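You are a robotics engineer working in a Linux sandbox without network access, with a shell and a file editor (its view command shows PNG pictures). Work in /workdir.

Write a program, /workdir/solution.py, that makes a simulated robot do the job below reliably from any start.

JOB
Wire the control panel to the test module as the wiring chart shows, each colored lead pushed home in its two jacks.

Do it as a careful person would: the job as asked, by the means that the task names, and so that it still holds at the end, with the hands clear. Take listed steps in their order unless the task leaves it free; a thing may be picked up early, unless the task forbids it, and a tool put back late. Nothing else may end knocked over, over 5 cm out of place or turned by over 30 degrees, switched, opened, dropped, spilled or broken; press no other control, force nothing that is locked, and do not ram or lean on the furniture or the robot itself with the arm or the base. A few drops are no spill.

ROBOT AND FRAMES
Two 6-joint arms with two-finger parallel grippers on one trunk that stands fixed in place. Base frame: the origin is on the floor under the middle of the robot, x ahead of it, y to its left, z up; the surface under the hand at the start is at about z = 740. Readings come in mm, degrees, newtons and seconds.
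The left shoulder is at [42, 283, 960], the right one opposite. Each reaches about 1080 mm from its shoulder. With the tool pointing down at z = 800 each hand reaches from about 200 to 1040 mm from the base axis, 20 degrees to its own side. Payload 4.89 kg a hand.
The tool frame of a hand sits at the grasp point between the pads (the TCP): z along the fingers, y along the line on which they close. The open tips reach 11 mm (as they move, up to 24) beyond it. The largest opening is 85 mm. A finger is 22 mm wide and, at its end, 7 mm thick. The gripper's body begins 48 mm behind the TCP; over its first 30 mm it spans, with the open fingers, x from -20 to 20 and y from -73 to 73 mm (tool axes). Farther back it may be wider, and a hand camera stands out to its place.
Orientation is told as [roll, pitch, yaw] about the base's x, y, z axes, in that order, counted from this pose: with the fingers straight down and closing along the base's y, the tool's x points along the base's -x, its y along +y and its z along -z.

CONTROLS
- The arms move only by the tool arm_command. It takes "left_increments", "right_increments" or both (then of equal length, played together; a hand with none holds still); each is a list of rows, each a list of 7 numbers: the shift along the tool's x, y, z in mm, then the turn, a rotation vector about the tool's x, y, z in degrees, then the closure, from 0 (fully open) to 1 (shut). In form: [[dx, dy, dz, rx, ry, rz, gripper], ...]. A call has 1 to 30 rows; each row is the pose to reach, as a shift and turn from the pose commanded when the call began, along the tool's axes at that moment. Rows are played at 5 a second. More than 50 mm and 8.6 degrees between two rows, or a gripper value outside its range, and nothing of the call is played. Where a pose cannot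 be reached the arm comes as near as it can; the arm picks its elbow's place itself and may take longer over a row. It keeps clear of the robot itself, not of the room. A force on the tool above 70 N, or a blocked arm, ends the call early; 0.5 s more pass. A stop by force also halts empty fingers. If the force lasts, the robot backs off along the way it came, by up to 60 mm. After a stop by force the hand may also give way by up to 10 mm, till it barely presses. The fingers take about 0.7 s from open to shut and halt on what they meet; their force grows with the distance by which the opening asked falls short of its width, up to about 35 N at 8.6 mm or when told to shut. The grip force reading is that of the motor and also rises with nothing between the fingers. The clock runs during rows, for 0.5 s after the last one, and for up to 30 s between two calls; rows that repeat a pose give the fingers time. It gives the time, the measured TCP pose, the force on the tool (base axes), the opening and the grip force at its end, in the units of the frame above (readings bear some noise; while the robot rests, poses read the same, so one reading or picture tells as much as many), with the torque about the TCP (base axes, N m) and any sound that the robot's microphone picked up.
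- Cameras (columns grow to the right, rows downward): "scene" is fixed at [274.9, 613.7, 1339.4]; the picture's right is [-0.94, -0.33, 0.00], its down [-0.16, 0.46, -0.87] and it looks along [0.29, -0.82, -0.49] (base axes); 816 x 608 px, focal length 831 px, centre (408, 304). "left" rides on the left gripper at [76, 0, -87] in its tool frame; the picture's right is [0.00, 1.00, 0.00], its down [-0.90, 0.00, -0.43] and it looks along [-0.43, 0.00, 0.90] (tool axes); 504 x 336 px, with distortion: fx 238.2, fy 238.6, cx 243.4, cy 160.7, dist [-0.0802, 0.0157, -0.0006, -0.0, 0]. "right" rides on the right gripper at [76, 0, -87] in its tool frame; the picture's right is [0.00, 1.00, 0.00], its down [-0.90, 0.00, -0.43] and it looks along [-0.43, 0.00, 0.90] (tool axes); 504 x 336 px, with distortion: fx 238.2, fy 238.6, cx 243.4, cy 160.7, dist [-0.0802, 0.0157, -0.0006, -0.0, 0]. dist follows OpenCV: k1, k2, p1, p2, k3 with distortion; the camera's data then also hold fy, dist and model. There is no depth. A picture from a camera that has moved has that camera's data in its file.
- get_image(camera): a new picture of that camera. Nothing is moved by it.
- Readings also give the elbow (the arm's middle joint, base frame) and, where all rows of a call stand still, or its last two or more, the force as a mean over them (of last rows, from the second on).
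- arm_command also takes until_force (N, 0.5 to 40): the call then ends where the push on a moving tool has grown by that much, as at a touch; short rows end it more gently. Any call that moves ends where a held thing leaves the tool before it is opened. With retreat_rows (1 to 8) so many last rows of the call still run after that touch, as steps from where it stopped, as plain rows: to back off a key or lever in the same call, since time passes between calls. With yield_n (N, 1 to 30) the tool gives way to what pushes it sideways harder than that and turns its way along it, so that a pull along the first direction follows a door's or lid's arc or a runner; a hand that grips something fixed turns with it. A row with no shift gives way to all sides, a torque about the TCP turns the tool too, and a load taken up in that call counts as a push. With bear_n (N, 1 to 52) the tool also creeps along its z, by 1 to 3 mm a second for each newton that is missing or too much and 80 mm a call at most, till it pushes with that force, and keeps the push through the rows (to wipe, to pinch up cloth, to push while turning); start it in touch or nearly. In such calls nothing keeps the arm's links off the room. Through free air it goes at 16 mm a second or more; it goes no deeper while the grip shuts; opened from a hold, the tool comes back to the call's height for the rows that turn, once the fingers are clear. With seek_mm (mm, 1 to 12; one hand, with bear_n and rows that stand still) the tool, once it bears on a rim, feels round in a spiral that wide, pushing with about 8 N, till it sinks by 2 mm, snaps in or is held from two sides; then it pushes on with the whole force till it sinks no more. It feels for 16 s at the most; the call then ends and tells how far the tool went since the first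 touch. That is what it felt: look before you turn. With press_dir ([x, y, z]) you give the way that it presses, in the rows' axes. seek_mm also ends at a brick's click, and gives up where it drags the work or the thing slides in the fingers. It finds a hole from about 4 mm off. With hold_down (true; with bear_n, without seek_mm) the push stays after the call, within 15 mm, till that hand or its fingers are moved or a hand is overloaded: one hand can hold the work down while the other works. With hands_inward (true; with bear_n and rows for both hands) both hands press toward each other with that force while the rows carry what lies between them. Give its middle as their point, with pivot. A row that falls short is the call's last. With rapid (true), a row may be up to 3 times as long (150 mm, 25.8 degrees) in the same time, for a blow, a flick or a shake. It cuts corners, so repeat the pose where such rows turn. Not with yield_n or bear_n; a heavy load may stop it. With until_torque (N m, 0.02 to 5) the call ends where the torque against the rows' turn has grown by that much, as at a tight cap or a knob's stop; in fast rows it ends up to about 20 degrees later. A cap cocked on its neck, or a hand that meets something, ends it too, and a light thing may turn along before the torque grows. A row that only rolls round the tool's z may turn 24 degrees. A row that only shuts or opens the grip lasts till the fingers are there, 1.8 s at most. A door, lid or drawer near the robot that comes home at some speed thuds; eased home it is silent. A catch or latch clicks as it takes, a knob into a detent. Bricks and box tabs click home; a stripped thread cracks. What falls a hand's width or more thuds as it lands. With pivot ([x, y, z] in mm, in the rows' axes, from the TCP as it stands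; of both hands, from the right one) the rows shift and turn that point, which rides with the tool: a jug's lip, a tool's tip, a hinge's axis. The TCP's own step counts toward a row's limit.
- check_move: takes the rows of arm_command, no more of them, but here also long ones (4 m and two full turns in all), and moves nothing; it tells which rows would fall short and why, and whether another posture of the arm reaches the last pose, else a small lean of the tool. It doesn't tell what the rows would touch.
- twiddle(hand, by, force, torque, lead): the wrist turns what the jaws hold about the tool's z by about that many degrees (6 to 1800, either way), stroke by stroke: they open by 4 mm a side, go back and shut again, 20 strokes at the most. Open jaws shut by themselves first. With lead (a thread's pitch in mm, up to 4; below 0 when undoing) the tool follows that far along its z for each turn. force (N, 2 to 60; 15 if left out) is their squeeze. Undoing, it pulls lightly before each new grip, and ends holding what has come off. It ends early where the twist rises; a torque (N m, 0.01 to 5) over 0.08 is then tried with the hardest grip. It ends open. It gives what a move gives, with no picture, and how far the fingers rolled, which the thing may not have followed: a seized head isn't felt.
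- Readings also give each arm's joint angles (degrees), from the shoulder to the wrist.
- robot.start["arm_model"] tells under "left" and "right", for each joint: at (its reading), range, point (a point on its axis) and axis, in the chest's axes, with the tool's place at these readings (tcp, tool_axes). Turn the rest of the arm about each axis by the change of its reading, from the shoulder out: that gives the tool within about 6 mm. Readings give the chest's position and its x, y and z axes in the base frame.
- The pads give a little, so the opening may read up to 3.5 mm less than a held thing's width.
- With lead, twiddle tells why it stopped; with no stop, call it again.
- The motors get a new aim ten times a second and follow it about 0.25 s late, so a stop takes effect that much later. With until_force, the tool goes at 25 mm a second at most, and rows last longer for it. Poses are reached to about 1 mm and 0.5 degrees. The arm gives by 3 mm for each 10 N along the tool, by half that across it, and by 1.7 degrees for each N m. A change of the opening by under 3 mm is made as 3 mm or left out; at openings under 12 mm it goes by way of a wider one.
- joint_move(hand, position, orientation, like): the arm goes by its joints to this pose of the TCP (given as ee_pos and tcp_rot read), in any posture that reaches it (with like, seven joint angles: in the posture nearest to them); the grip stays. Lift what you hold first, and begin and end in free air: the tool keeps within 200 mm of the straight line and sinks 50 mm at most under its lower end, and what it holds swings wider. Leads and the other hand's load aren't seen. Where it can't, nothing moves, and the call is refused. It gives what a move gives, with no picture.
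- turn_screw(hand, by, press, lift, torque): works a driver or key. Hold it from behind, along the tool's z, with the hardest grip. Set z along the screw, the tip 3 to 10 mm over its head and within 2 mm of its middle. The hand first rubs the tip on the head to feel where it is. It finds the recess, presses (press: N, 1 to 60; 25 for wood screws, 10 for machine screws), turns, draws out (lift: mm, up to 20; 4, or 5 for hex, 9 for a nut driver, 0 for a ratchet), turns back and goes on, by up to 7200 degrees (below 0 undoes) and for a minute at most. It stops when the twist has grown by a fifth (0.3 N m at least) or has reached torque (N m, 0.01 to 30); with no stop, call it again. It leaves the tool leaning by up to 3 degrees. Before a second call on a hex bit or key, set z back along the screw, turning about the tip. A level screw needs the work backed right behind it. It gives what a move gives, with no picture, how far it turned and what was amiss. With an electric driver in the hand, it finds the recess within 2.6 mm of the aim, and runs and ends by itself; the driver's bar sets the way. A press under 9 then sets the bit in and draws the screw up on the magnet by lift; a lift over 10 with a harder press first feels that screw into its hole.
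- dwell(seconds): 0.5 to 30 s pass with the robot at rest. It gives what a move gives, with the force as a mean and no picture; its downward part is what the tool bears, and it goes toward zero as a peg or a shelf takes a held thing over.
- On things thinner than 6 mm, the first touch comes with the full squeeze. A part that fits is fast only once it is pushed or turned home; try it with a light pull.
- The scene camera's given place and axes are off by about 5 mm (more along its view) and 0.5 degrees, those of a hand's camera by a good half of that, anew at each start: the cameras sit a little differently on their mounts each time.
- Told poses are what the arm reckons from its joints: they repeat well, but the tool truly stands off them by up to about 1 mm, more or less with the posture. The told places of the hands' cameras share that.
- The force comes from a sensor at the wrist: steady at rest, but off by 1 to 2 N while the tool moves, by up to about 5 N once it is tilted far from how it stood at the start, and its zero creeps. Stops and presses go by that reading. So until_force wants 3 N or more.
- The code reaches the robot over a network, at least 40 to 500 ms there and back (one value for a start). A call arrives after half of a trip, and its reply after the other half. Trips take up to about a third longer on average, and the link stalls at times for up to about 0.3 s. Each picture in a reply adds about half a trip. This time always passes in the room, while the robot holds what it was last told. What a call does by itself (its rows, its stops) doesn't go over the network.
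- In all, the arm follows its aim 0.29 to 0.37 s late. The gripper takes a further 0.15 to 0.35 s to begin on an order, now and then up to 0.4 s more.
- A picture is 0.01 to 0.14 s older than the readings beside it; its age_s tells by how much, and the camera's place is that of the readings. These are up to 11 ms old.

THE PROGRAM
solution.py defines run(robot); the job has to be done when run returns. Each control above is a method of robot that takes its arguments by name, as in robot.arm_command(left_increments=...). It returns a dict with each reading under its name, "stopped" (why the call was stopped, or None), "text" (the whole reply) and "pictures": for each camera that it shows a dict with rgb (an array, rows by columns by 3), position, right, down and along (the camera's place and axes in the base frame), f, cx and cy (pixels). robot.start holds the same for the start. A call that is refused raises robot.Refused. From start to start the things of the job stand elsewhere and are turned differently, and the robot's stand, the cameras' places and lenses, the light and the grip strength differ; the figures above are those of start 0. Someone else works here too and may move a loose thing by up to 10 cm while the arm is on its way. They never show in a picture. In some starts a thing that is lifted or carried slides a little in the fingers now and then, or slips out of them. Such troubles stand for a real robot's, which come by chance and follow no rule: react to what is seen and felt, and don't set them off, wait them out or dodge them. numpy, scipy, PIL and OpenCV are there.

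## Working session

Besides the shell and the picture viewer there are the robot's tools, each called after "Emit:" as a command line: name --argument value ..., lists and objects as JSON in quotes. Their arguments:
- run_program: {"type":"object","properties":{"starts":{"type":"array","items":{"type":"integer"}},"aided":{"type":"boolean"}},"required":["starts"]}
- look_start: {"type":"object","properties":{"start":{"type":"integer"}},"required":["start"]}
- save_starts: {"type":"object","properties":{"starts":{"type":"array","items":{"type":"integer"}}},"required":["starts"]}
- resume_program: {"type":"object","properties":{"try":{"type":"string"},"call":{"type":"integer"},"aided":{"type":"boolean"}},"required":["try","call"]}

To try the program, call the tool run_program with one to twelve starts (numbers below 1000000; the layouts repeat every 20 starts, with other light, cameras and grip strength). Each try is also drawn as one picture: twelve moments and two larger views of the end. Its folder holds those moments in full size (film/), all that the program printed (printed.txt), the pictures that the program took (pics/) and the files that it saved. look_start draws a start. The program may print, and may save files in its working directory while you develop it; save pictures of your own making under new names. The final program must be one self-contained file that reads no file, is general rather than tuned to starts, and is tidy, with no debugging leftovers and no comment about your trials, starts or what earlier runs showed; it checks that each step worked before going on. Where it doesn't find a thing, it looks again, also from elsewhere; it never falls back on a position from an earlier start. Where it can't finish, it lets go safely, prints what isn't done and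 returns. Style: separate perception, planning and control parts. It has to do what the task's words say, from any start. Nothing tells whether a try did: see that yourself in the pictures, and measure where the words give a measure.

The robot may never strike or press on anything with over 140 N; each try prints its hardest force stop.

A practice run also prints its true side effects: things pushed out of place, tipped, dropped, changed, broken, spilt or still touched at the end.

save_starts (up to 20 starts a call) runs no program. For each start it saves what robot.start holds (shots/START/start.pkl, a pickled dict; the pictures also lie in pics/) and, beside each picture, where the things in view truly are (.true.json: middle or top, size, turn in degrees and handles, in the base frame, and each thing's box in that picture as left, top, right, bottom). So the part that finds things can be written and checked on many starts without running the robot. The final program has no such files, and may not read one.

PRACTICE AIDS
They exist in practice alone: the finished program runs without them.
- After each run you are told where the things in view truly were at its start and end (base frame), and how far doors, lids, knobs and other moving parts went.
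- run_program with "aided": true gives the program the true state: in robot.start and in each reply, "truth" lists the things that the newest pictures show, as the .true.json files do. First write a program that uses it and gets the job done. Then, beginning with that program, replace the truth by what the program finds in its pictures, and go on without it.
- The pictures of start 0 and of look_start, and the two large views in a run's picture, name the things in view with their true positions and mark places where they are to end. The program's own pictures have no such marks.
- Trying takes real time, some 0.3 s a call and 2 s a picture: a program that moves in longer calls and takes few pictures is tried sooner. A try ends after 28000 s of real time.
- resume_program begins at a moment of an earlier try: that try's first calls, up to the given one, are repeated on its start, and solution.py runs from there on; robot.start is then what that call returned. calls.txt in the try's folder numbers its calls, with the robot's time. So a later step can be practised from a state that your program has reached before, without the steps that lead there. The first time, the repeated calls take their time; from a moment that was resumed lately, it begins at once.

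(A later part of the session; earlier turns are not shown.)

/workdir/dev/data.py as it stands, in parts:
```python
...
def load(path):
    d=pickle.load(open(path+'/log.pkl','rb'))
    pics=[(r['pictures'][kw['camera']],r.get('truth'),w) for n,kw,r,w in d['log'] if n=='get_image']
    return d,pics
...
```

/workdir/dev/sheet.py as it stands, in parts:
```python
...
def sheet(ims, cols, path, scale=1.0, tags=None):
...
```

```bash
cd /workdir && cat src/a_head.py src/b_view.py src/c_jacks.py
```

```text
"""Wire the control panel to the test module as the wiring chart shows.

The right hand does the work and carries the only camera that is used.  Lengths are in mm,
angles in degrees, forces in N; places are in the base frame unless said otherwise.
"""
import itertools
from dataclasses import dataclass, field, replace

import cv2
import numpy as np
from scipy import ndimage
from scipy.optimize import least_squares
from scipy.spatial.transform import Rotation

# ----------------------------------------------------------------------------------------------
# Dimensions of the things and of the hand
# ----------------------------------------------------------------------------------------------
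UP = np.array([0.0, 0.0, 1.0])
NOMINAL_TABLE = 740.0
JACK_HEIGHT = 40.0                  # a jack's axis over the table
RING_RADIUS = 7.0                   # the light ring round a jack
LABEL_RISE = 19.5                   # a label's middle over its jack
BOX_HEIGHT = 75.0                   # panel and module with what lies on them
BODY_HALF = np.array([13.0, 6.5, 6.5])
TAIL_LENGTH = 11.0                  # the cone between a plug's body and its cord
PIN_LENGTH = {"red": 9.0, "yellow": 9.0, "green": 13.5, "blue": 13.5}
COLOURS = tuple(PIN_LENGTH)

TIP_REACH = 24.0                    # fingertips beyond the TCP at small openings
FINGER_HALF_WIDTH = 11.0
FINGER_THICKNESS = 8.0
FULL_OPENING = 85.0
CAMERA_MOUNT = np.array([76.5, 0.0, -86.7])
TOOL_DOWN = np.diag([-1.0, 1.0, -1.0])


def unit(v):
    return np.asarray(v, float) / np.linalg.norm(v)


def turn(yaw=0.0, pitch=0.0, roll=0.0):
    return Rotation.from_euler("xyz", [roll, pitch, yaw], degrees=True).as_matrix()


def heading(v):
    return float(np.degrees(np.arctan2(v[1], v[0])))


def wrap(angle):
    return (angle + 180.0) % 360.0 - 180.0


@dataclass
class Pose:
    """A place and axes (the columns of R)."""
    p: np.ndarray
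    R: np.ndarray

    def to_world(self, points):
        return np.asarray(points, float) @ self.R.T + self.p

    def to_local(self, points):
        return (np.asarray(points, float) - self.p) @ self.R

    def __mul__(self, other):
        return Pose(self.to_world(other.p), self.R @ other.R)

    def inverse(self):
        return Pose(-self.p @ self.R, self.R.T)

    def shifted(self, shift):
        return Pose(self.p + shift, self.R)

    def at_height(self, z):
        return Pose(np.array([self.p[0], self.p[1], z]), self.R)

    def nudged(self, change):
        """This pose after a shift and a turn (six numbers) in its own axes."""
        return self * Pose(np.asarray(change[:3], float),
                           Rotation.from_rotvec(change[3:6], degrees=True).as_matrix())


def tool_pose(place, yaw=0.0, pitch=0.0):
    return Pose(np.asarray(place, float), turn(yaw, pitch) @ TOOL_DOWN)


# ----------------------------------------------------------------------------------------------
# Perception: pictures
# ----------------------------------------------------------------------------------------------
class View:
    """A picture with its camera; mount_error is the true camera's pose in the told one's axes."""

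    def __init__(self, picture, mount_error=np.zeros(6)):
        self.rgb = np.asarray(picture["rgb"], np.float32)
        self.grey = self.rgb.mean(axis=2)
        u, _, vt = np.linalg.svd(np.array([picture[k] for k in ("right", "down", "along")], float).T)
        self.told = Pose(np.array(picture["position"], float), u @ vt)
        self.camera = self.told.nudged(mount_error)
        self.focal = np.array([picture["f"], picture.get("fy", picture["f"])], float)
        self.centre = np.array([picture["cx"], picture["cy"]], float)
        self.distortion = np.array(picture.get("dist", np.zeros(5)), float)

    def project(self, points, camera=None):
        q = (camera or self.camera).to_local(points)
        depth = np.maximum(q[..., 2], 1.0)
        x, y = np.clip(q[..., 0] / depth, -2, 2), np.clip(q[..., 1] / depth, -2, 2)
        k1, k2, p1, p2, k3 = self.distortion
        r = x * x + y * y
        gain = 1 + r * (k1 + r * (k2 + r * k3))
        bent = np.stack([x * gain + 2 * p1 * x * y + p2 * (r + 2 * x * x),
                         y * gain + 2 * p2 * x * y + p1 * (r + 2 * y * y)], axis=-1)
        return bent * self.focal + self.centre

    def rays(self, pixels):
        matrix = np.array([[self.focal[0], 0, self.centre[0]], [0, self.focal[1], self.centre[1]], [0, 0, 1]])
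        flat = cv2.undistortPoints(np.asarray(pixels, float).reshape(-1, 1, 2), matrix, self.distortion)
        return np.c_[flat.reshape(-1, 2), np.ones(len(flat))] @ self.camera.R.T

    def shows(self, points, margin=0):
        pixels = self.project(points)
        size = np.array(self.grey.shape[::-1])
        return np.all((pixels >= margin) & (pixels <= size - 1 - margin), axis=-1)

    def sample(self, image, points):
        """The values of an image of this view at a 2-D array of points in space; 0 outside it."""
        pixels = self.project(points).astype(np.float32)
        return cv2.remap(image, pixels[..., 0], pixels[..., 1], cv2.INTER_LINEAR)


def plane_grid(origin, across, down, half_width, half_height, step):
    """Points of a rectangle in space, laid out as the rows and columns of a picture."""
    columns = np.arange(-round(half_width / step), round(half_width / step) + 1) * step
    rows = np.arange(-round(half_height / step), round(half_height / step) + 1) * step
    return np.asarray(origin, float) + columns[None, :, None] * across + rows[:, None, None] * down


# Each lead's colour as (log R/G, log B/G), counted from the colour of the table.
LEAD_CHROMA = {"red": (1.0, -0.2), "yellow": (0.32, -1.15), "green": (-0.52, -0.58), "blue": (-0.26, 0.42)}


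def table_colour(view, front):
    """The table's colour just before the boxes; it sets the white balance for the leads' colours."""
    patch = plane_grid(front.to_world([-70, 0, -JACK_HEIGHT]), front.R[:, 1], front.R[:, 0], 190, 55, 3.0)
    return np.median(view.sample(view.rgb, patch)[view.shows(patch)], axis=0)


def colour_maps(view, table):
    """For each lead colour, a picture from 0 to 1 of how much each pixel is of that colour."""
    logs = np.log(cv2.GaussianBlur(view.rgb, (0, 0), 0.7) / table + 0.03)
    chroma = np.dstack([logs[..., 0] - logs[..., 1], logs[..., 2] - logs[..., 1]])
    length = np.linalg.norm(chroma, axis=2) + 1e-6
    maps = {}
    for colour, typical in LEAD_CHROMA.items():
        along = chroma @ unit(typical)
        strength = np.clip((along / np.linalg.norm(typical) - 0.25) / 0.4, 0, 1)
        off_hue = np.degrees(np.arccos(np.clip(along / length, -1, 1)))
        maps[colour] = (strength * np.clip((38 - off_hue) / 12, 0, 1)).astype(np.float32)
    return maps


# ----------------------------------------------------------------------------------------------
# Perception: the jacks
# ----------------------------------------------------------------------------------------------
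def ring_template(step, blur):
    grid = plane_grid(np.zeros(2), np.array([1, 0]), np.array([0, 1]), 11.0, 11.0, step)
    radius = np.linalg.norm(grid, axis=-1)
    ring = np.clip((RING_RADIUS - radius) / step + 0.5, 0, 1) * np.clip((radius - 2.6) / step + 0.5, 0, 1)
    return cv2.GaussianBlur(ring.astype(np.float32), (0, 0), blur / step)


def spot_rings(view):
    """Light rings on upright faces at the jacks' height, as (place, likeness)."""
    template = ring_template(1.0, 1.8)
    margin = len(template) // 2
    depths, across = np.arange(480.0, 860.0, 1.5), np.array([0.0, 1.0, 0.0])
    likeness = []
    for x in depths:
        strip = plane_grid([x, 0, NOMINAL_TABLE + JACK_HEIGHT], across, -UP, 500 + margin, margin, 1.0)
        likeness.append(cv2.matchTemplate(view.sample(view.grey, strip), template, cv2.TM_CCOEFF_NORMED)[0])
    likeness = np.array(likeness)
    peaks = np.argwhere((likeness == ndimage.maximum_filter(likeness, (11, 17))) & (likeness > 0.65))
    rings = [(np.array([depths[i], j - 500.0, NOMINAL_TABLE + JACK_HEIGHT]), likeness[i, j]) for i, j in peaks]
    return sorted((r for r in rings if view.shows(r[0], 8)), key=lambda r: -r[1])[:40]


def find_jack_rows(view):
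    """The two rows of four evenly spaced jacks, from left to right, or None."""
    rings = spot_rings(view)
    places = np.array([r[0] for r in rings])
    rows = []
    for first, last in itertools.permutations(range(len(rings)), 2):
        pitch = (places[last] - places[first]) / 3
        if not (35 < -pitch[1] < 60 and abs(pitch[0]) < 15):
            continue
        gaps = np.linalg.norm(places[None] - (places[first] + np.arange(4)[:, None] * pitch)[:, None], axis=2)
        if gaps.min(axis=1).max() < 4:
            members = gaps.argmin(axis=1)
            rows.append((sum(rings[k][1] for k in members), members))
    pairs = [(a[0] + b[0], np.r_[a[1], b[1]]) for a, b in itertools.permutations(rows, 2)
             if places[a[1][3], 1] > places[b[1][0], 1] + 30]
    return places[max(pairs, key=lambda pair: pair[0])[1]].reshape(2, 4, 3) if pairs else None


def face_axes(row):
    """Axes of the face that holds a row of jacks: x into the jacks, y to the left, z up."""
    leftward = np.linalg.svd(row - row.mean(axis=0))[2][0]
    return turn(heading(leftward * np.sign(leftward[1])) - 90.0)


def locate_ring(view, jack, reach):
    """The pixel of the ring's middle within reach of a jack's expected pose, or None."""
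    step = 0.25
    template = ring_template(step, 0.8)
    grid = plane_grid(jack.p, -jack.R[:, 1], -UP, 11 + reach, 11 + reach, step)
    if not view.shows(jack.p, 20):
        return None
    likeness = cv2.matchTemplate(view.sample(view.grey, grid), template, cv2.TM_CCOEFF_NORMED)
    i, j = np.unravel_index(likeness.argmax(), likeness.shape)
    if likeness[i, j] < 0.85 or not (0 < i < len(likeness) - 1 and 0 < j < len(likeness) - 1):
        return None

    def vertex(a, b, c):
        return 0.5 * (a - c) / (a - 2 * b + c) * step

    margin = len(template) // 2
    middle = grid[i + margin, j + margin]
    return view.project(middle - vertex(*likeness[i - 1:i + 2, j]) * UP
                        - vertex(*likeness[i, j - 1:j + 2]) * jack.R[:, 1])


def jack_poses(rows):
    return [Pose(place, face_axes(row)) for row in rows for place in row]


def calibrate(pictures, rows):
    """Fit the jacks and the camera's mount error to the rings in several pictures.

    Returns (jack poses, mount error), or None if a jack was seen too seldom or the views disagree.
    """
    guess = np.r_[np.zeros(6), rows.ravel()]
    for reach in (16.0, 5.0):
        views = [View(picture, guess[:6]) for picture in pictures]
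        sightings = [(view, k, pixel) for view in views
                     for k, jack in enumerate(jack_poses(guess[6:].reshape(2, 4, 3)))
                     if (pixel := locate_ring(view, jack, reach)) is not None]
        if np.bincount([k for _, k, _ in sightings], minlength=8).min() < 2:
            return None

        def misfit(x):
            cameras = {view: view.told.nudged(x[:6]) for view in views}
            places = x[6:].reshape(8, 3)
            errors = [view.project(places[k], cameras[view]) - pixel for view, k, pixel in sightings]
            return np.r_[np.ravel(errors) / 0.3, x[:3] / 2.5, x[3:6] / 0.3]

        fit = least_squares(misfit, guess, loss="soft_l1")
        guess = fit.x
    if np.median(np.abs(fit.fun)) > 3:
        return None
    return jack_poses(guess[6:].reshape(2, 4, 3)), guess[:6]
```

```bash
cd /workdir && cat src/d_chart.py src/e_plugs.py src/g_arm.py
```

```text
# ----------------------------------------------------------------------------------------------
# Perception: the wiring chart
# ----------------------------------------------------------------------------------------------
def jack_label(views, jack):
    """The lettering over a jack, dark on light and cropped to its ink, from the most frontal view."""
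    middle = jack.p + LABEL_RISE * UP
    view = max((v for v in views if v.shows(middle, 30)), key=lambda v: unit(middle - v.camera.p) @ jack.R[:, 0])
    patch = view.sample(view.grey, plane_grid(middle, -jack.R[:, 1], -UP, 23.0, 7.5, 0.25))
    smooth = cv2.GaussianBlur(patch, (0, 0), 1.5)
    ink = smooth > 0.5 * (np.percentile(smooth, 20) + np.percentile(smooth, 99))
    rows, columns = np.flatnonzero(ink.sum(axis=1) > 3), np.flatnonzero(ink.sum(axis=0) > 1)
    return -patch[rows[0]:rows[-1] + 1, columns[0]:columns[-1] + 1]


def find_bar(mask, paper):
    """The left and right end of the longest thin straight stripe with paper on both sides, or None."""
    blobs, count = ndimage.label(mask)
    bars = []
    for k in 1 + np.flatnonzero(np.bincount(blobs.ravel(), minlength=count + 1)[1:] > 300):
        points = np.argwhere(blobs == k)[:, ::-1].astype(float)
        middle = points.mean(axis=0)
        along, across = np.linalg.svd(points - middle, full_matrices=False)[2]
        reach = (points - middle) @ along
        flanks = [ndimage.map_coordinates(paper, (points + side * across).T[::-1], order=0).mean() for side in (-11, 11)]
        if np.ptp(reach) > 90 and ((points - middle) @ across).std() < 5 and min(flanks) > 0.5:
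            ends = sorted([middle + reach.min() * along, middle + reach.max() * along], key=lambda end: end[0])
            bars.append((np.ptp(reach), ends))
    return max(bars, key=lambda bar: bar[0])[1] if bars else None


def lettering_likeness(label, box):
    """How well a label matches, at any likely size, the lettering within a patch of the chart."""
    best = -1.0
    for height, stretch in itertools.product(range(24, 50, 2), (0.9, 0.95, 1.0, 1.05, 1.1)):
        width = round(label.shape[1] * height / label.shape[0] * stretch)
        sized = cv2.resize(label, (width, height), interpolation=cv2.INTER_AREA)
        sized = cv2.copyMakeBorder(sized, 3, 3, 5, 5, cv2.BORDER_CONSTANT, value=float(np.percentile(label, 90)))
        if sized.shape[0] <= box.shape[0] and sized.shape[1] <= box.shape[1]:
            best = max(best, cv2.matchTemplate(box, sized, cv2.TM_CCOEFF_NORMED).max())
    return best


def read_chart(view, table, front, labels):
    """Match the words at the ends of the chart's coloured bars with the labels over the jacks.

    Returns {colour: (left jack, right jack)}, or None unless the reading is clear.
    """
    lean = np.radians(25.0)
    across, down = -front.R[:, 1], front.R @ [-np.sin(lean), 0.0, -np.cos(lean)]
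    sheet = plane_grid(front.to_world([225, 0, 110]), across, down, 300, 150, 1.0)
    maps = colour_maps(view, table)
    grey = view.sample(view.grey, sheet)
    paper = (grey > 0.65 * np.percentile(grey, 75)) & (view.sample(sum(maps.values()), sheet) < 0.3)
    boxes = []
    for colour in COLOURS:
        ends = find_bar(view.sample(maps[colour], sheet) > 0.3, paper.astype(float))
        if ends is None:
            return None
        for (column, row), outward in zip(ends, (-1, 1)):
            middle = sheet[0, 0] + (column + 58 * outward) * across + row * down
            boxes.append(view.sample(view.grey, plane_grid(middle, across, down, 64, 18, 0.5)))
    likeness = np.array([[lettering_likeness(label, box) for label in labels] for box in boxes])

    readings = []
    for rows in ((0, 4), (4, 0)):
        jacks, margin = np.zeros(8, int), np.inf
        for end, first in enumerate(rows):
            block = likeness[end::2, first:first + 4]
            ranked = sorted(itertools.permutations(range(4)), key=lambda order: -block[range(4), order].sum())
            jacks[end::2] = first + np.array(ranked[0])
            margin = min(margin, block[range(4), ranked[0]].sum() - block[range(4), ranked[1]].sum())
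        readings.append((likeness[range(8), jacks].min(), margin, jacks))
    weakest, margin, jacks = max(readings, key=lambda reading: reading[0])
    print('chart', round(weakest, 2), round(margin, 2))  # DEV
    if weakest < 0.6 or margin < 0.1:
        return None
    return {colour: tuple(sorted(jacks[2 * k:2 * k + 2].tolist())) for k, colour in enumerate(COLOURS)}


# ----------------------------------------------------------------------------------------------
# Perception: the plugs.  A plug's pose sits in the middle of its body, with x toward the pin.
# ----------------------------------------------------------------------------------------------
BODY_POINTS = np.array([np.multiply(corner, BODY_HALF - 0.9 * (np.arange(3) != full))
                        for corner in itertools.product((-1, 1), repeat=3) for full in range(3)])
TAIL_POINTS = np.array([(x, radius * np.cos(a), radius * np.sin(a))
                        for x, radius in ((-BODY_HALF[0], 4.0), (-BODY_HALF[0] - TAIL_LENGTH, 2.4))
                        for a in np.arange(12) * np.pi / 6])


class LeadView:
    """A view together with its maps of the leads' colours."""

    def __init__(self, view, table):
        self.view = view
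        self.maps = colour_maps(view, table)
        dark = cv2.GaussianBlur(view.grey, (0, 0), 1.0) < 0.3 * table.mean()
        dark[:int(view.centre[1]) + 15] = False
        fingers = ndimage.binary_opening(dark & (sum(self.maps.values()) < 0.5), iterations=2)
        self.fingers = ndimage.binary_dilation(fingers, iterations=2).astype(np.float32)

    def other_colours(self, colour):
        return np.max([self.maps[c] for c in COLOURS if c != colour], axis=0)


def plug_outline(view, pose, pixels):
    """How far (in pixels) each pixel lies inside the outline of a plug's body and tail."""
    depths = []
    for points in (BODY_POINTS, TAIL_POINTS):
        shown = view.project(pose.to_world(points))
        hull = shown[cv2.convexHull(shown.astype(np.float32), returnPoints=False).ravel()]
        edges = np.roll(hull, -1, axis=0) - hull
        inward = np.c_[-edges[:, 1], edges[:, 0]] / (np.linalg.norm(edges, axis=1)[:, None] + 1e-9)
        depths.append((pixels @ inward.T - (hull * inward).sum(axis=1)).min(axis=1))
    return np.maximum(*depths)


def pixels_round(view, pose, margin):
    """The pixels in a box round a plug's outline."""
    shown = view.project(pose.to_world(np.r_[BODY_POINTS, TAIL_POINTS]))
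    size = np.array(view.grey.shape[::-1])
    low = np.clip(shown.min(axis=0) - margin, 0, size).astype(int)
    high = np.clip(shown.max(axis=0) + margin + 1, 0, size).astype(int)
    return np.mgrid[low[0]:high[0], low[1]:high[1]].reshape(2, -1).T


@dataclass
class PlugFit:
    pose: Pose
    filled: float       # share of the outline, where not hidden, that has the plug's colour
    misfit: float       # area on which outline and colour disagree, as a share of the outline's
    tail: float         # share of the tail that has the plug's colour or is hidden

    @property
    def sound(self):
        return self.filled > 0.75 and self.misfit < 0.45 and self.tail > 0.5


def fit_plug(looks, colour, prior, spread, start=None):
    """Fit a plug's outline to its colour in some views; spread is how well the prior is known."""
    others = [ndimage.maximum_filter(look.other_colours(colour), 3) for look in looks]
    change = np.zeros(7)
    if start is not None:
        offset = prior.inverse() * start
        change[:6] = np.r_[offset.p, Rotation.from_matrix(offset.R).as_rotvec(degrees=True)]

    def gather(margin):
        pose, samples = prior.nudged(change), []
        for look, other in zip(looks, others):
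            pixels = pixels_round(look.view, pose, margin)
            neck, end = look.view.project(pose.to_world([[-BODY_HALF[0], 0, 0], [-BODY_HALF[0] - TAIL_LENGTH, 0, 0]]))
            keep = (plug_outline(look.view, pose, pixels) > -margin) & ((pixels - end) @ (neck - end) > 0)
            index = tuple(pixels[keep].T[::-1])
            samples.append((look.view, pixels[keep], look.maps[colour][index], 1 - other[index]))
        return samples

    def drawn(x, view, pixels, softness):
        return 0.5 + 0.5 * np.tanh((plug_outline(view, prior.nudged(x), pixels) + x[6]) / softness)

    def misfit(x, samples, softness):
        errors = [(drawn(x, view, pixels, softness) - seen) * weight for view, pixels, seen, weight in samples]
        return np.concatenate(errors + [x / np.r_[spread, 0.5] * 0.7])

    for margin, softness in ((9, 3.0), (5, 1.5), (4, 1.1)):
        samples = gather(margin)
        change = least_squares(misfit, change, args=(samples, softness), x_scale=[1, 1, 1, 4, 4, 4, 0.5],
                               diff_step=None, xtol=1e-3, ftol=1e-4, max_nfev=20).x
    pose = prior.nudged(change)
    model, seen, weight = np.concatenate([[drawn(change, view, pixels, 1.1), seen, weight]
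                                          for view, pixels, seen, weight in gather(4)], axis=1)
    area = (model * weight).sum() + 10.0
    tail = pose.to_world([[(-BODY_HALF[0] - k, 0, 0) for k in np.linspace(4, TAIL_LENGTH + 3, 8)]])
    covered = np.mean([look.view.sample(np.maximum(look.maps[colour], other), tail) for look, other in zip(looks, others)])
    return PlugFit(pose, (model * seen * weight).sum() / area, (np.abs(model - seen) * weight).sum() / area, covered)


def plug_template(yaw):
    """Weights that answer to a plug seen from above: its body and tail against what borders them."""
    grid = plane_grid(np.zeros(3), np.array([0, 1.0, 0]), np.array([1.0, 0, 0]), 34, 34, 1.0) @ turn(yaw)
    x, y = grid[..., 0], np.abs(grid[..., 1])
    inside = ((np.abs(x) < 12) & (y < 5.5)) | ((x < 0) & (x > -30) & (y < 2))
    near = ((np.abs(x) < 16) & (y < 9.5)) | ((x < 0) & (y < 5))
    border = (x < 27) & (x > -28) & (y < 14) & ~near
    return (inside / inside.sum() - 0.8 * border / border.sum()).astype(np.float32)


PLUG_TEMPLATES = {yaw: plug_template(yaw) for yaw in range(-180, 180, 12)}


def spot_plugs(look, colour, area, height):
    """Likely poses, best first, of plugs that lie at a height on a grid of 1 mm (rows along x)."""
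    points = np.dstack([area[..., :2], np.full(area.shape[:2], height)])
    own = look.view.sample(look.maps[colour], points)
    evidence = np.maximum(own, 0.5 * look.view.sample(look.other_colours(colour), points))
    scores = np.array([cv2.filter2D(evidence, -1, t, borderType=cv2.BORDER_CONSTANT) for t in PLUG_TEMPLATES.values()])
    best = scores.max(axis=0) * (cv2.blur(own, (11, 11)) > 0.3)
    peaks = sorted(np.argwhere((best == ndimage.maximum_filter(best, 19)) & (best > 0.45)), key=lambda ij: -best[tuple(ij)])
    yaws = list(PLUG_TEMPLATES)
    return [Pose(points[i, j], turn(yaws[scores[:, i, j].argmax()])) for i, j in peaks[:6]]


LYING_SPREAD = np.array([10.0, 10.0, 2.0, 6.0, 4.0, 20.0])


def confirm_plug(looks, colour, guess):
    """The best fit of a lying plug near a guess, trying both ways round."""
    fits = [fit_plug(looks, colour, guess.nudged([0, 0, 0, 0, 0, yaw]), LYING_SPREAD) for yaw in (0, 180)]
    return min(fits, key=lambda fit: fit.misfit - 0.3 * fit.tail)


# ----------------------------------------------------------------------------------------------
# Control: the arm
# ----------------------------------------------------------------------------------------------
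class Arm:
    """Moves one hand to poses in the base frame and keeps its latest readings."""

    def __init__(self, robot, side):
        self.robot, self.side = robot, side
        self.reply = robot.start
        self.aim = self.pose
        self.closure = 1.0 - self.opening / FULL_OPENING if self.opening < FULL_OPENING else 0.0
        self.mount_error = np.zeros(6)

    @property
    def pose(self):
        roll, pitch, yaw = self.reply[self.side + "_tcp_rot"]
        return Pose(np.array(self.reply[self.side + "_ee_pos"], float), turn(yaw, pitch, roll) @ TOOL_DOWN)

    @property
    def opening(self):
        return self.reply[self.side + "_grip_width"]

    def picture(self):
        return self.robot.get_image(camera=self.side)["pictures"][self.side]

    def look(self):
        return View(self.picture(), self.mount_error)

    def move(self, *path, opening=None, guard=None, step=45.0, rest=1):
        """Go straight from pose to pose, stopping at a push of guard newtons. True if not stopped."""
        if opening is not None:
            self.closure = 1.0 - opening / FULL_OPENING
        poses = []
        for start, end in zip((self.aim,) + path, path):
            leg = start.inverse() * end
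            twist = Rotation.from_matrix(leg.R).as_rotvec(degrees=True)
            count = int(np.ceil(max(np.linalg.norm(leg.p) / step, np.linalg.norm(twist) / 7.5, 1.0)))
            poses += [start.nudged(np.r_[leg.p, twist] * k / count) for k in range(1, count + 1)]
        poses += [path[-1] if path else self.aim] * rest
        options = {"until_force": guard} if guard else {}
        return all(self.play(poses[k:k + 30], **options) for k in range(0, len(poses), 30))

    def play(self, poses, **options):
        rows = []
        for pose in poses:
            change = self.aim.inverse() * pose
            row = np.r_[change.p, Rotation.from_matrix(change.R).as_rotvec(degrees=True), self.closure]
            rows.append(np.round(row, 4).tolist())
        self.reply = self.robot.arm_command(**{self.side + "_increments": rows}, **options)
        stopped = bool(self.reply["stopped"])
        self.aim = self.pose if stopped else poses[-1]
        return not stopped
```

```bash
cd /workdir && cat dev/data.py dev/sheet.py dev/rec.py dev/e3.py dev/t_plug.py
```

```text
import pickle, glob, os, sys, numpy as np
sys.path.insert(0,'/workdir/dev')
os.system('cd /workdir; cat src/*.py > dev/core.py')
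from core import *
from sheet import sheet
def load(path):
    d=pickle.load(open(path+'/log.pkl','rb'))
    pics=[(r['pictures'][kw['camera']],r.get('truth'),w) for n,kw,r,w in d['log'] if n=='get_image']
    return d,pics
def survey(path):
    d,pics=load(path)
    rows=find_jack_rows(View(pics[0][0]))
    jacks,err=calibrate([p[0] for p in pics[1:7]],rows)
    return pics,jacks,err
import pickle, sys, numpy as np, cv2
def sheet(ims, cols, path, scale=1.0, tags=None):
    h=max(i.shape[0] for i in ims); w=max(i.shape[1] for i in ims)
    h=int(h*scale); w=int(w*scale)
    rows=(len(ims)+cols-1)//cols
    out=np.zeros((rows*h,cols*w,3),np.uint8)
    for k,im in enumerate(ims):
        if im.ndim==2: im=np.dstack([im]*3)
        if scale!=1: im=cv2.resize(im,None,fx=scale,fy=scale,interpolation=cv2.INTER_CUBIC if scale>1 else cv2.INTER_AREA)
        im=np.ascontiguousarray(im[:h,:w])
        if tags: cv2.putText(im,str(tags[k]),(3,14),0,0.5,(255,0,255),1,cv2.LINE_AA)
        out[(k//cols)*h:(k//cols)*h+im.shape[0],(k%cols)*w:(k%cols)*w+im.shape[1]]=im
    cv2.imwrite(path,out[:,:,::-1])


# ---- development recorder (not part of the final program)
import pickle as _pickle, traceback as _tb, time as _time
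_inner_run = run
class _Rec:
    def __init__(s, robot):
        s._r = robot; s.start = robot.start; s.Refused = robot.Refused; s.log = []
    def __getattr__(s, name):
        f = getattr(s._r, name)
        def call(**kw):
            import sys
            fr = sys._getframe(1); where = []
            while fr is not None and len(where) < 6 and fr.f_code.co_name != 'run':
                where.append(fr.f_code.co_name); fr = fr.f_back
            r = f(**kw)
            s.log.append((name, kw, r, where))
            return r
        return call
def run(robot):
    rec = _Rec(robot)
    global REC
    REC = rec
    try:
        _inner_run(rec)
    finally:
        _pickle.dump(dict(start=robot.start, log=rec.log), open('log.pkl', 'wb'))
        print('cpu', round(_time.process_time(), 1))
def run(robot):
    L, R = Arm(robot, 'left'), Arm(robot, 'right')
    L.move(tool_pose([420, 520, 1080]))
    R.move(tool_pose([490, 0, 960], 0, -40), opening=85)
    rows = find_jack_rows(R.look())
    print(rows)
    views = []
    for row, side in zip(rows, (1, -1)):
        F = Pose(row.mean(0), face_axes(row))
        seq = [([-30, 25, 95], -25, -5), ([-36, 0, 60], 0, -40), ([-35, -25, 85], 25, -20)]
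        for p, yaw, pitch in seq:
            R.move(F * tool_pose(p, yaw, pitch), rest=2)
            views.append(R.look())
    jacks, err = calibrate(views, rows)
    print(np.round(err, 2)); print(np.round([j.p for j in jacks], 1))
    R.mount_error = err
    F = Pose(rows.mean((0, 1)), face_axes(rows.reshape(8, 3)))
    R.move(F * tool_pose([20, 0, 235], 0, -57)); R.look()
    R.move(F * tool_pose([-140, 0, 215], 0, -8)); R.look()
    r = robot.get_image(camera='right')
    ps = [t for t in r['truth'] if t['name'].endswith('plug')]
    for t in ps[1::2]:
        yaw = t['yaw'] + 90
        c = np.array(t['centre'])
        P = Pose(c, turn(yaw))
        h = P * tool_pose([60, 0, 110])
        h.p[0] = min(h.p[0], F.p[0] + 10)
        R.move(h, opening=50); R.look()
        R.move(P * tool_pose([-5, 0, 70]), opening=28); R.look()
        R.move(P * tool_pose([-5, 0, 110]))
from data import *
import time
def true_pose(t):
    col=t['name'].split()[0]; P=Pose(np.array(t['centre']),turn(t['yaw']+90))
    return col,P.nudged([(TAIL_LENGTH-PIN_LENGTH[col])/2,0,0,0,0,0])
if __name__=='__main__':
  E=[];E2=[]
  for path in sorted(glob.glob('/workdir/runs/005_*')):
    pics,jacks,err=survey(path)
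    P=np.array([j.p for j in jacks]); front=Pose(P.mean(0),face_axes(P))
    table=table_colour(View(pics[8][0],err),front)
    look=LeadView(View(pics[8][0],err),table)
    T=[true_pose(t) for t in pics[9][1] if t['name'].endswith('plug')]
    zt=front.p[2]-40+6.5
    area=plane_grid(front.p-[160,0,0],np.array([0,1.,0]),np.array([1.,0,0]),420,158,1.0)
    t0=time.time(); out=[]
    for col in COLOURS:
        for g in spot_plugs(look,col,area,zt):
            f=confirm_plug([look],col,g)
            d=min(((t.inverse()*f.pose) for c,t in T if c==col),key=lambda d:np.linalg.norm(d.p))
            if np.linalg.norm(d.p)<8: E.append(np.r_[d.p,heading(d.R[:,0]),f.filled,f.misfit,f.tail])
            else: out.append((col,f.pose.p.round().tolist(),np.round([f.filled,f.misfit,f.tail],2).tolist()))
    t1=time.time()
    for k,(col,t) in enumerate(T[1::2]):
        looks=[LeadView(View(pics[10+2*k+i][0],err),table) for i in (0,1)]
        f=fit_plug(looks,col,Pose(t.p+[2,-2,0],t.R@turn(5)),LYING_SPREAD); d=t.inverse()*f.pose
        E2.append(np.r_[d.p,Rotation.from_matrix(d.R).as_rotvec(degrees=True),f.filled,f.misfit,f.tail,COLOURS.index(col)])
    print(path[-7:],len(E),out,round(t1-t0,1),round(time.time()-t1,1))
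  np.set_printoptions(precision=2,suppress=True,linewidth=150)
  for e in (np.array(E),np.array(E2)):
    print(e.mean(0),e.std(0),e.min(0),e.max(0),sep='\n')
  E2=np.array(E2)
  for k in range(4): print(COLOURS[k],E2[E2[:,-1]==k].mean(0))
```

View /workdir/start0/pics/000_scene.png

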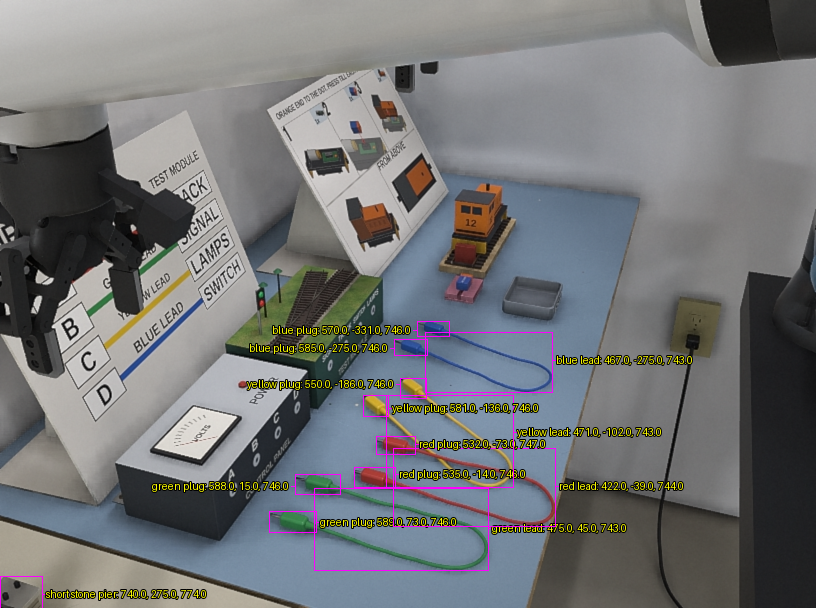

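```bash
cd /workdir/dev && cat > v1.py <<'EOF'
from data import *
ims=[];tags=[]
for path in sorted(glob.glob('/workdir/runs/005_*')):
    d,pics=load(path)
    ims.append(pics[8][0]['rgb']);tags.append(path[-7:])
sheet(ims,3,'z.png',1.0,tags)
EOF
python v1.py; cat /workdir/shots/0/pics/*scene*.true.json | head -c 2500
```

```text
{"time_s": 0.0, "things": [{"name": "green lead", "centre": [475.0, 45.0, 743.0], "corners": [[404.0, 26.0, 742.0], [565.0, 15.0, 746.0], [565.0, 73.0, 746.0], [405.0, 65.0, 742.0]], "top_z": 746.0, "box": [314, 488, 488, 570]}, {"name": "green plug", "centre": [589.0, 73.0, 746.0], "size": [13.0, 13.0, 51.0], "yaw": -91.0, "tilt": 90, "foot_top_z": [740.0, 753.0], "box": [269, 511, 316, 532]}, {"name": "green plug", "centre": [588.0, 15.0, 746.0], "size": [13.0, 13.0, 51.0], "yaw": -91.0, "tilt": 90, "foot_top_z": [740.0, 753.0], "box": [295, 474, 340, 494]}, {"name": "red lead", "centre": [422.0, -39.0, 744.0], "corners": [[511.0, -72.0, 747.0], [514.0, -14.0, 746.0], [352.0, -14.0, 742.0], [355.0, -56.0, 743.0]], "top_z": 747.0, "box": [393, 448, 555, 526]}, {"name": "red plug", "centre": [535.0, -14.0, 746.0], "size": [13.0, 13.0, 46.0], "yaw": -93.0, "tilt": 90, "foot_top_z": [740.0, 753.0], "box": [354, 467, 395, 487]}, {"name": "red plug", "centre": [532.0, -73.0, 747.0], "size": [13.0, 13.0, 46.0], "yaw": -92.0, "tilt": 90, "foot_top_z": [740.0, 753.0], "box": [376, 436, 415, 454]}, {"name": "yellow lead", "centre": [471.0, -102.0, 743.0], "corners": [[532.0, -174.0, 746.0], [563.0, -125.0, 746.0], [418.0, -48.0, 742.0], [400.0, -81.0, 742.0]], "top_z": 746.0, "box": [386, 395, 513, 487]}, {"name": "yellow plug", "centre": [581.0, -136.0, 746.0], "size": [13.0, 13.0, 46.0], "yaw": -122.0, "tilt": 90, "foot_top_z": [740.0, 753.0], "box":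 [363, 395, 388, 416]}, {"name": "yellow plug", "centre": [550.0, -186.0, 746.0], "size": [13.0, 13.0, 46.0], "yaw": -122.0, "tilt": 90, "foot_top_z": [740.0, 753.0], "box": [400, 378, 426, 398]}, {"name": "blue lead", "centre": [467.0, -275.0, 743.0], "corners": [[548.0, -325.0, 746.0], [562.0, -269.0, 746.0], [412.0, -235.0, 742.0], [395.0, -281.0, 742.0]], "top_z": 746.0, "box": [425, 332, 552, 392]}, {"name": "blue plug", "centre": [585.0, -275.0, 746.0], "size": [13.0, 13.0, 51.0], "yaw": -104.0, "tilt": 90, "foot_top_z": [740.0, 753.0], "box": [394, 339, 427, 355]}, {"name": "blue plug", "centre": [570.0, -331.0, 746.0], "size": [13.0, 13.0, 51.0], "yaw": -104.0, "tilt": 90, "foot_top_z": [740.0, 753.0], "box": [417, 321, 449, 336]}, {"name": "stone abutment", "centre": [650.0, 285.0, 770.0], "size": [24.0, 38.0, 60.0], "yaw": -90.0, "tilt": 0, "foot_top_z": [740.0, 800.0]}, {"name": "short stone pier", "centre": [740.0, 275.0, 774.0], "size": [24.0, 38.0, 68.0], "yaw": -90.0, "tilt": 0, "foot_top_z": [740.0, 8
```

View /workdir/dev/z.png

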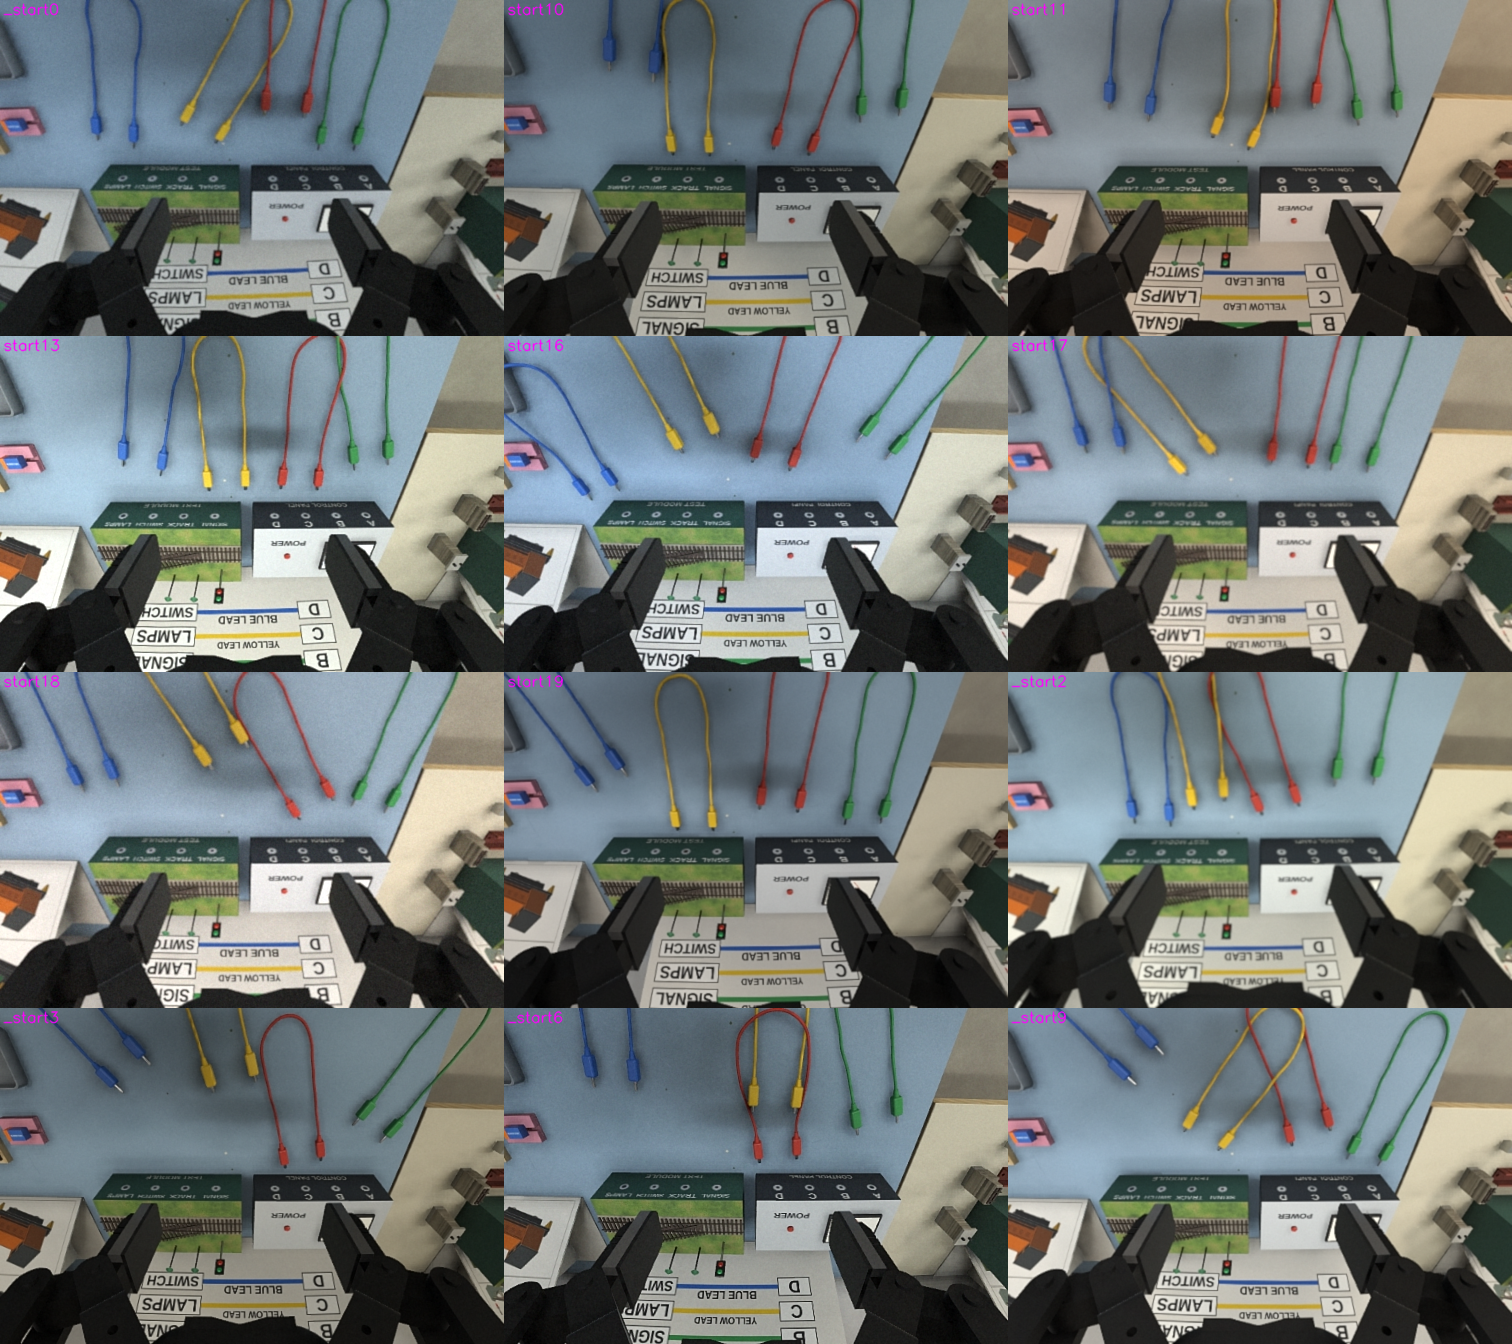

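```bash
cd /workdir/dev && cat > v2.py <<'EOF'
from data import *
L=pickle.load(open('/workdir/runs/004_start1/log.pkl','rb'))
print([l['tag'] for l in L])
sel=L[1:7]+L[-7:-1]
sheet([l['pic']['rgb'] for l in sel],3,'z.png',1.0,[l['tag'] for l in sel])
EOF
python v2.py; cat /workdir/dev/e2.py | head -60
```

```text
['over', 'pre', 'held', 'front', 'touch', 'seek', 'after', 'over', 'pre', 'held', 'front', 'touch', 'seek', 'after', 'over', 'pre', 'held', 'front', 'touch', 'seek', 'after', 'over', 'pre', 'held', 'front', 'touch', 'seek', 'after', 'end']
def run(robot):
    log = []
    try:
        go(robot, log)
    finally:
        pickle.dump(log, open('log.pkl', 'wb'))
def go(robot, log):
    L, R = Arm(robot, 'left', log), Arm(robot, 'right', log)
    L.move([450, 450, 1050])
    R.move([605, -30, 850], rpy(), grip=0.85)
    R.move([605, -30, 772], rpy())
    R.move([605, -30, 755], rpy(), until_force=4, step=2)
    z0 = R.p[2]
    R.move([605, -30, 850], rpy(), grip=0.65)
    J = dict(A=184.8, B=137.4, C=90, D=42.6, SIGNAL=-50.8, TRACK=-98.4, SWITCH=-145.8, LAMPS=-193.2)
    for col, jack in [('green', 'B'), ('green', 'SIGNAL'), ('red', 'A'), ('red', 'TRACK')]:
        R.move([560, J[jack] / 2, 930], rpy(), grip=0.65)
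        r = R.snap('over')
        ps = [t for t in r['truth'] if t['name'] == col + ' plug' and t['centre'][2] < 770]
        print(ps)
        t = min(ps, key=lambda t: abs(t['centre'][1] - J[jack]))
        yaw = t['yaw'] + 90
        a = np.array([np.cos(np.radians(yaw)), np.sin(np.radians(yaw)), 0])
        pin = 14 if col in ('green', 'blue') else 9.5
        c = np.array(t['centre']) + a * ((-1.5 if pin == 14 else 1) - 3)
        R.move([c[0], c[1], 830], rpy(y=yaw))
        R.move([c[0], c[1], 765.5], rpy(y=yaw), step=20, settle=2)
        R.snap('pre')
        R.move(grip=1.0, settle=3)
        R.snap('held')
        R.move([c[0], c[1], 830])
        tipx = 3 + 13 + pin
        zt = 779.3 + (765.5 - 746.5)
        R.move([646 - tipx - 10, J[jack], 830], rpy())
        R.move([646 - tipx - 10, J[jack], zt], rpy(), settle=2)
        R.move([646 - tipx - 6, J[jack], zt], rpy(), settle=2)
        r = R.snap('front'); print([t for t in r['truth'] if t['name'] == col + ' plug'])
        R.move([646 - tipx + 6, J[jack], zt], rpy(), step=1.5, until_force=4)
        r = R.snap('touch'); print([t for t in r['truth'] if t['name'] == col + ' plug'])
        r = robot.arm_command(right_increments=[[0, 0, 0, 0, 0, 0, 1.0]] * 5, bear_n=25, seek_mm=4, press_dir=[-1, 0, 0])
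        R.take(r); print(r['text'])
        r = R.snap('seek'); print([t for t in r['truth'] if t['name'] == col + ' plug'])
        r = R.move(R.p - [4, 0, 0], step=1, until_force=3); print(r['text'][:200])
        R.move(grip=0.68, settle=2)
        R.move(R.p + [0, 0, 60])
        r = R.snap('after'); print([t for t in r['truth'] if t['name'] == col + ' plug'])
    R.move([560, 0, 980], rpy(), grip=0)
    R.snap('end')
```

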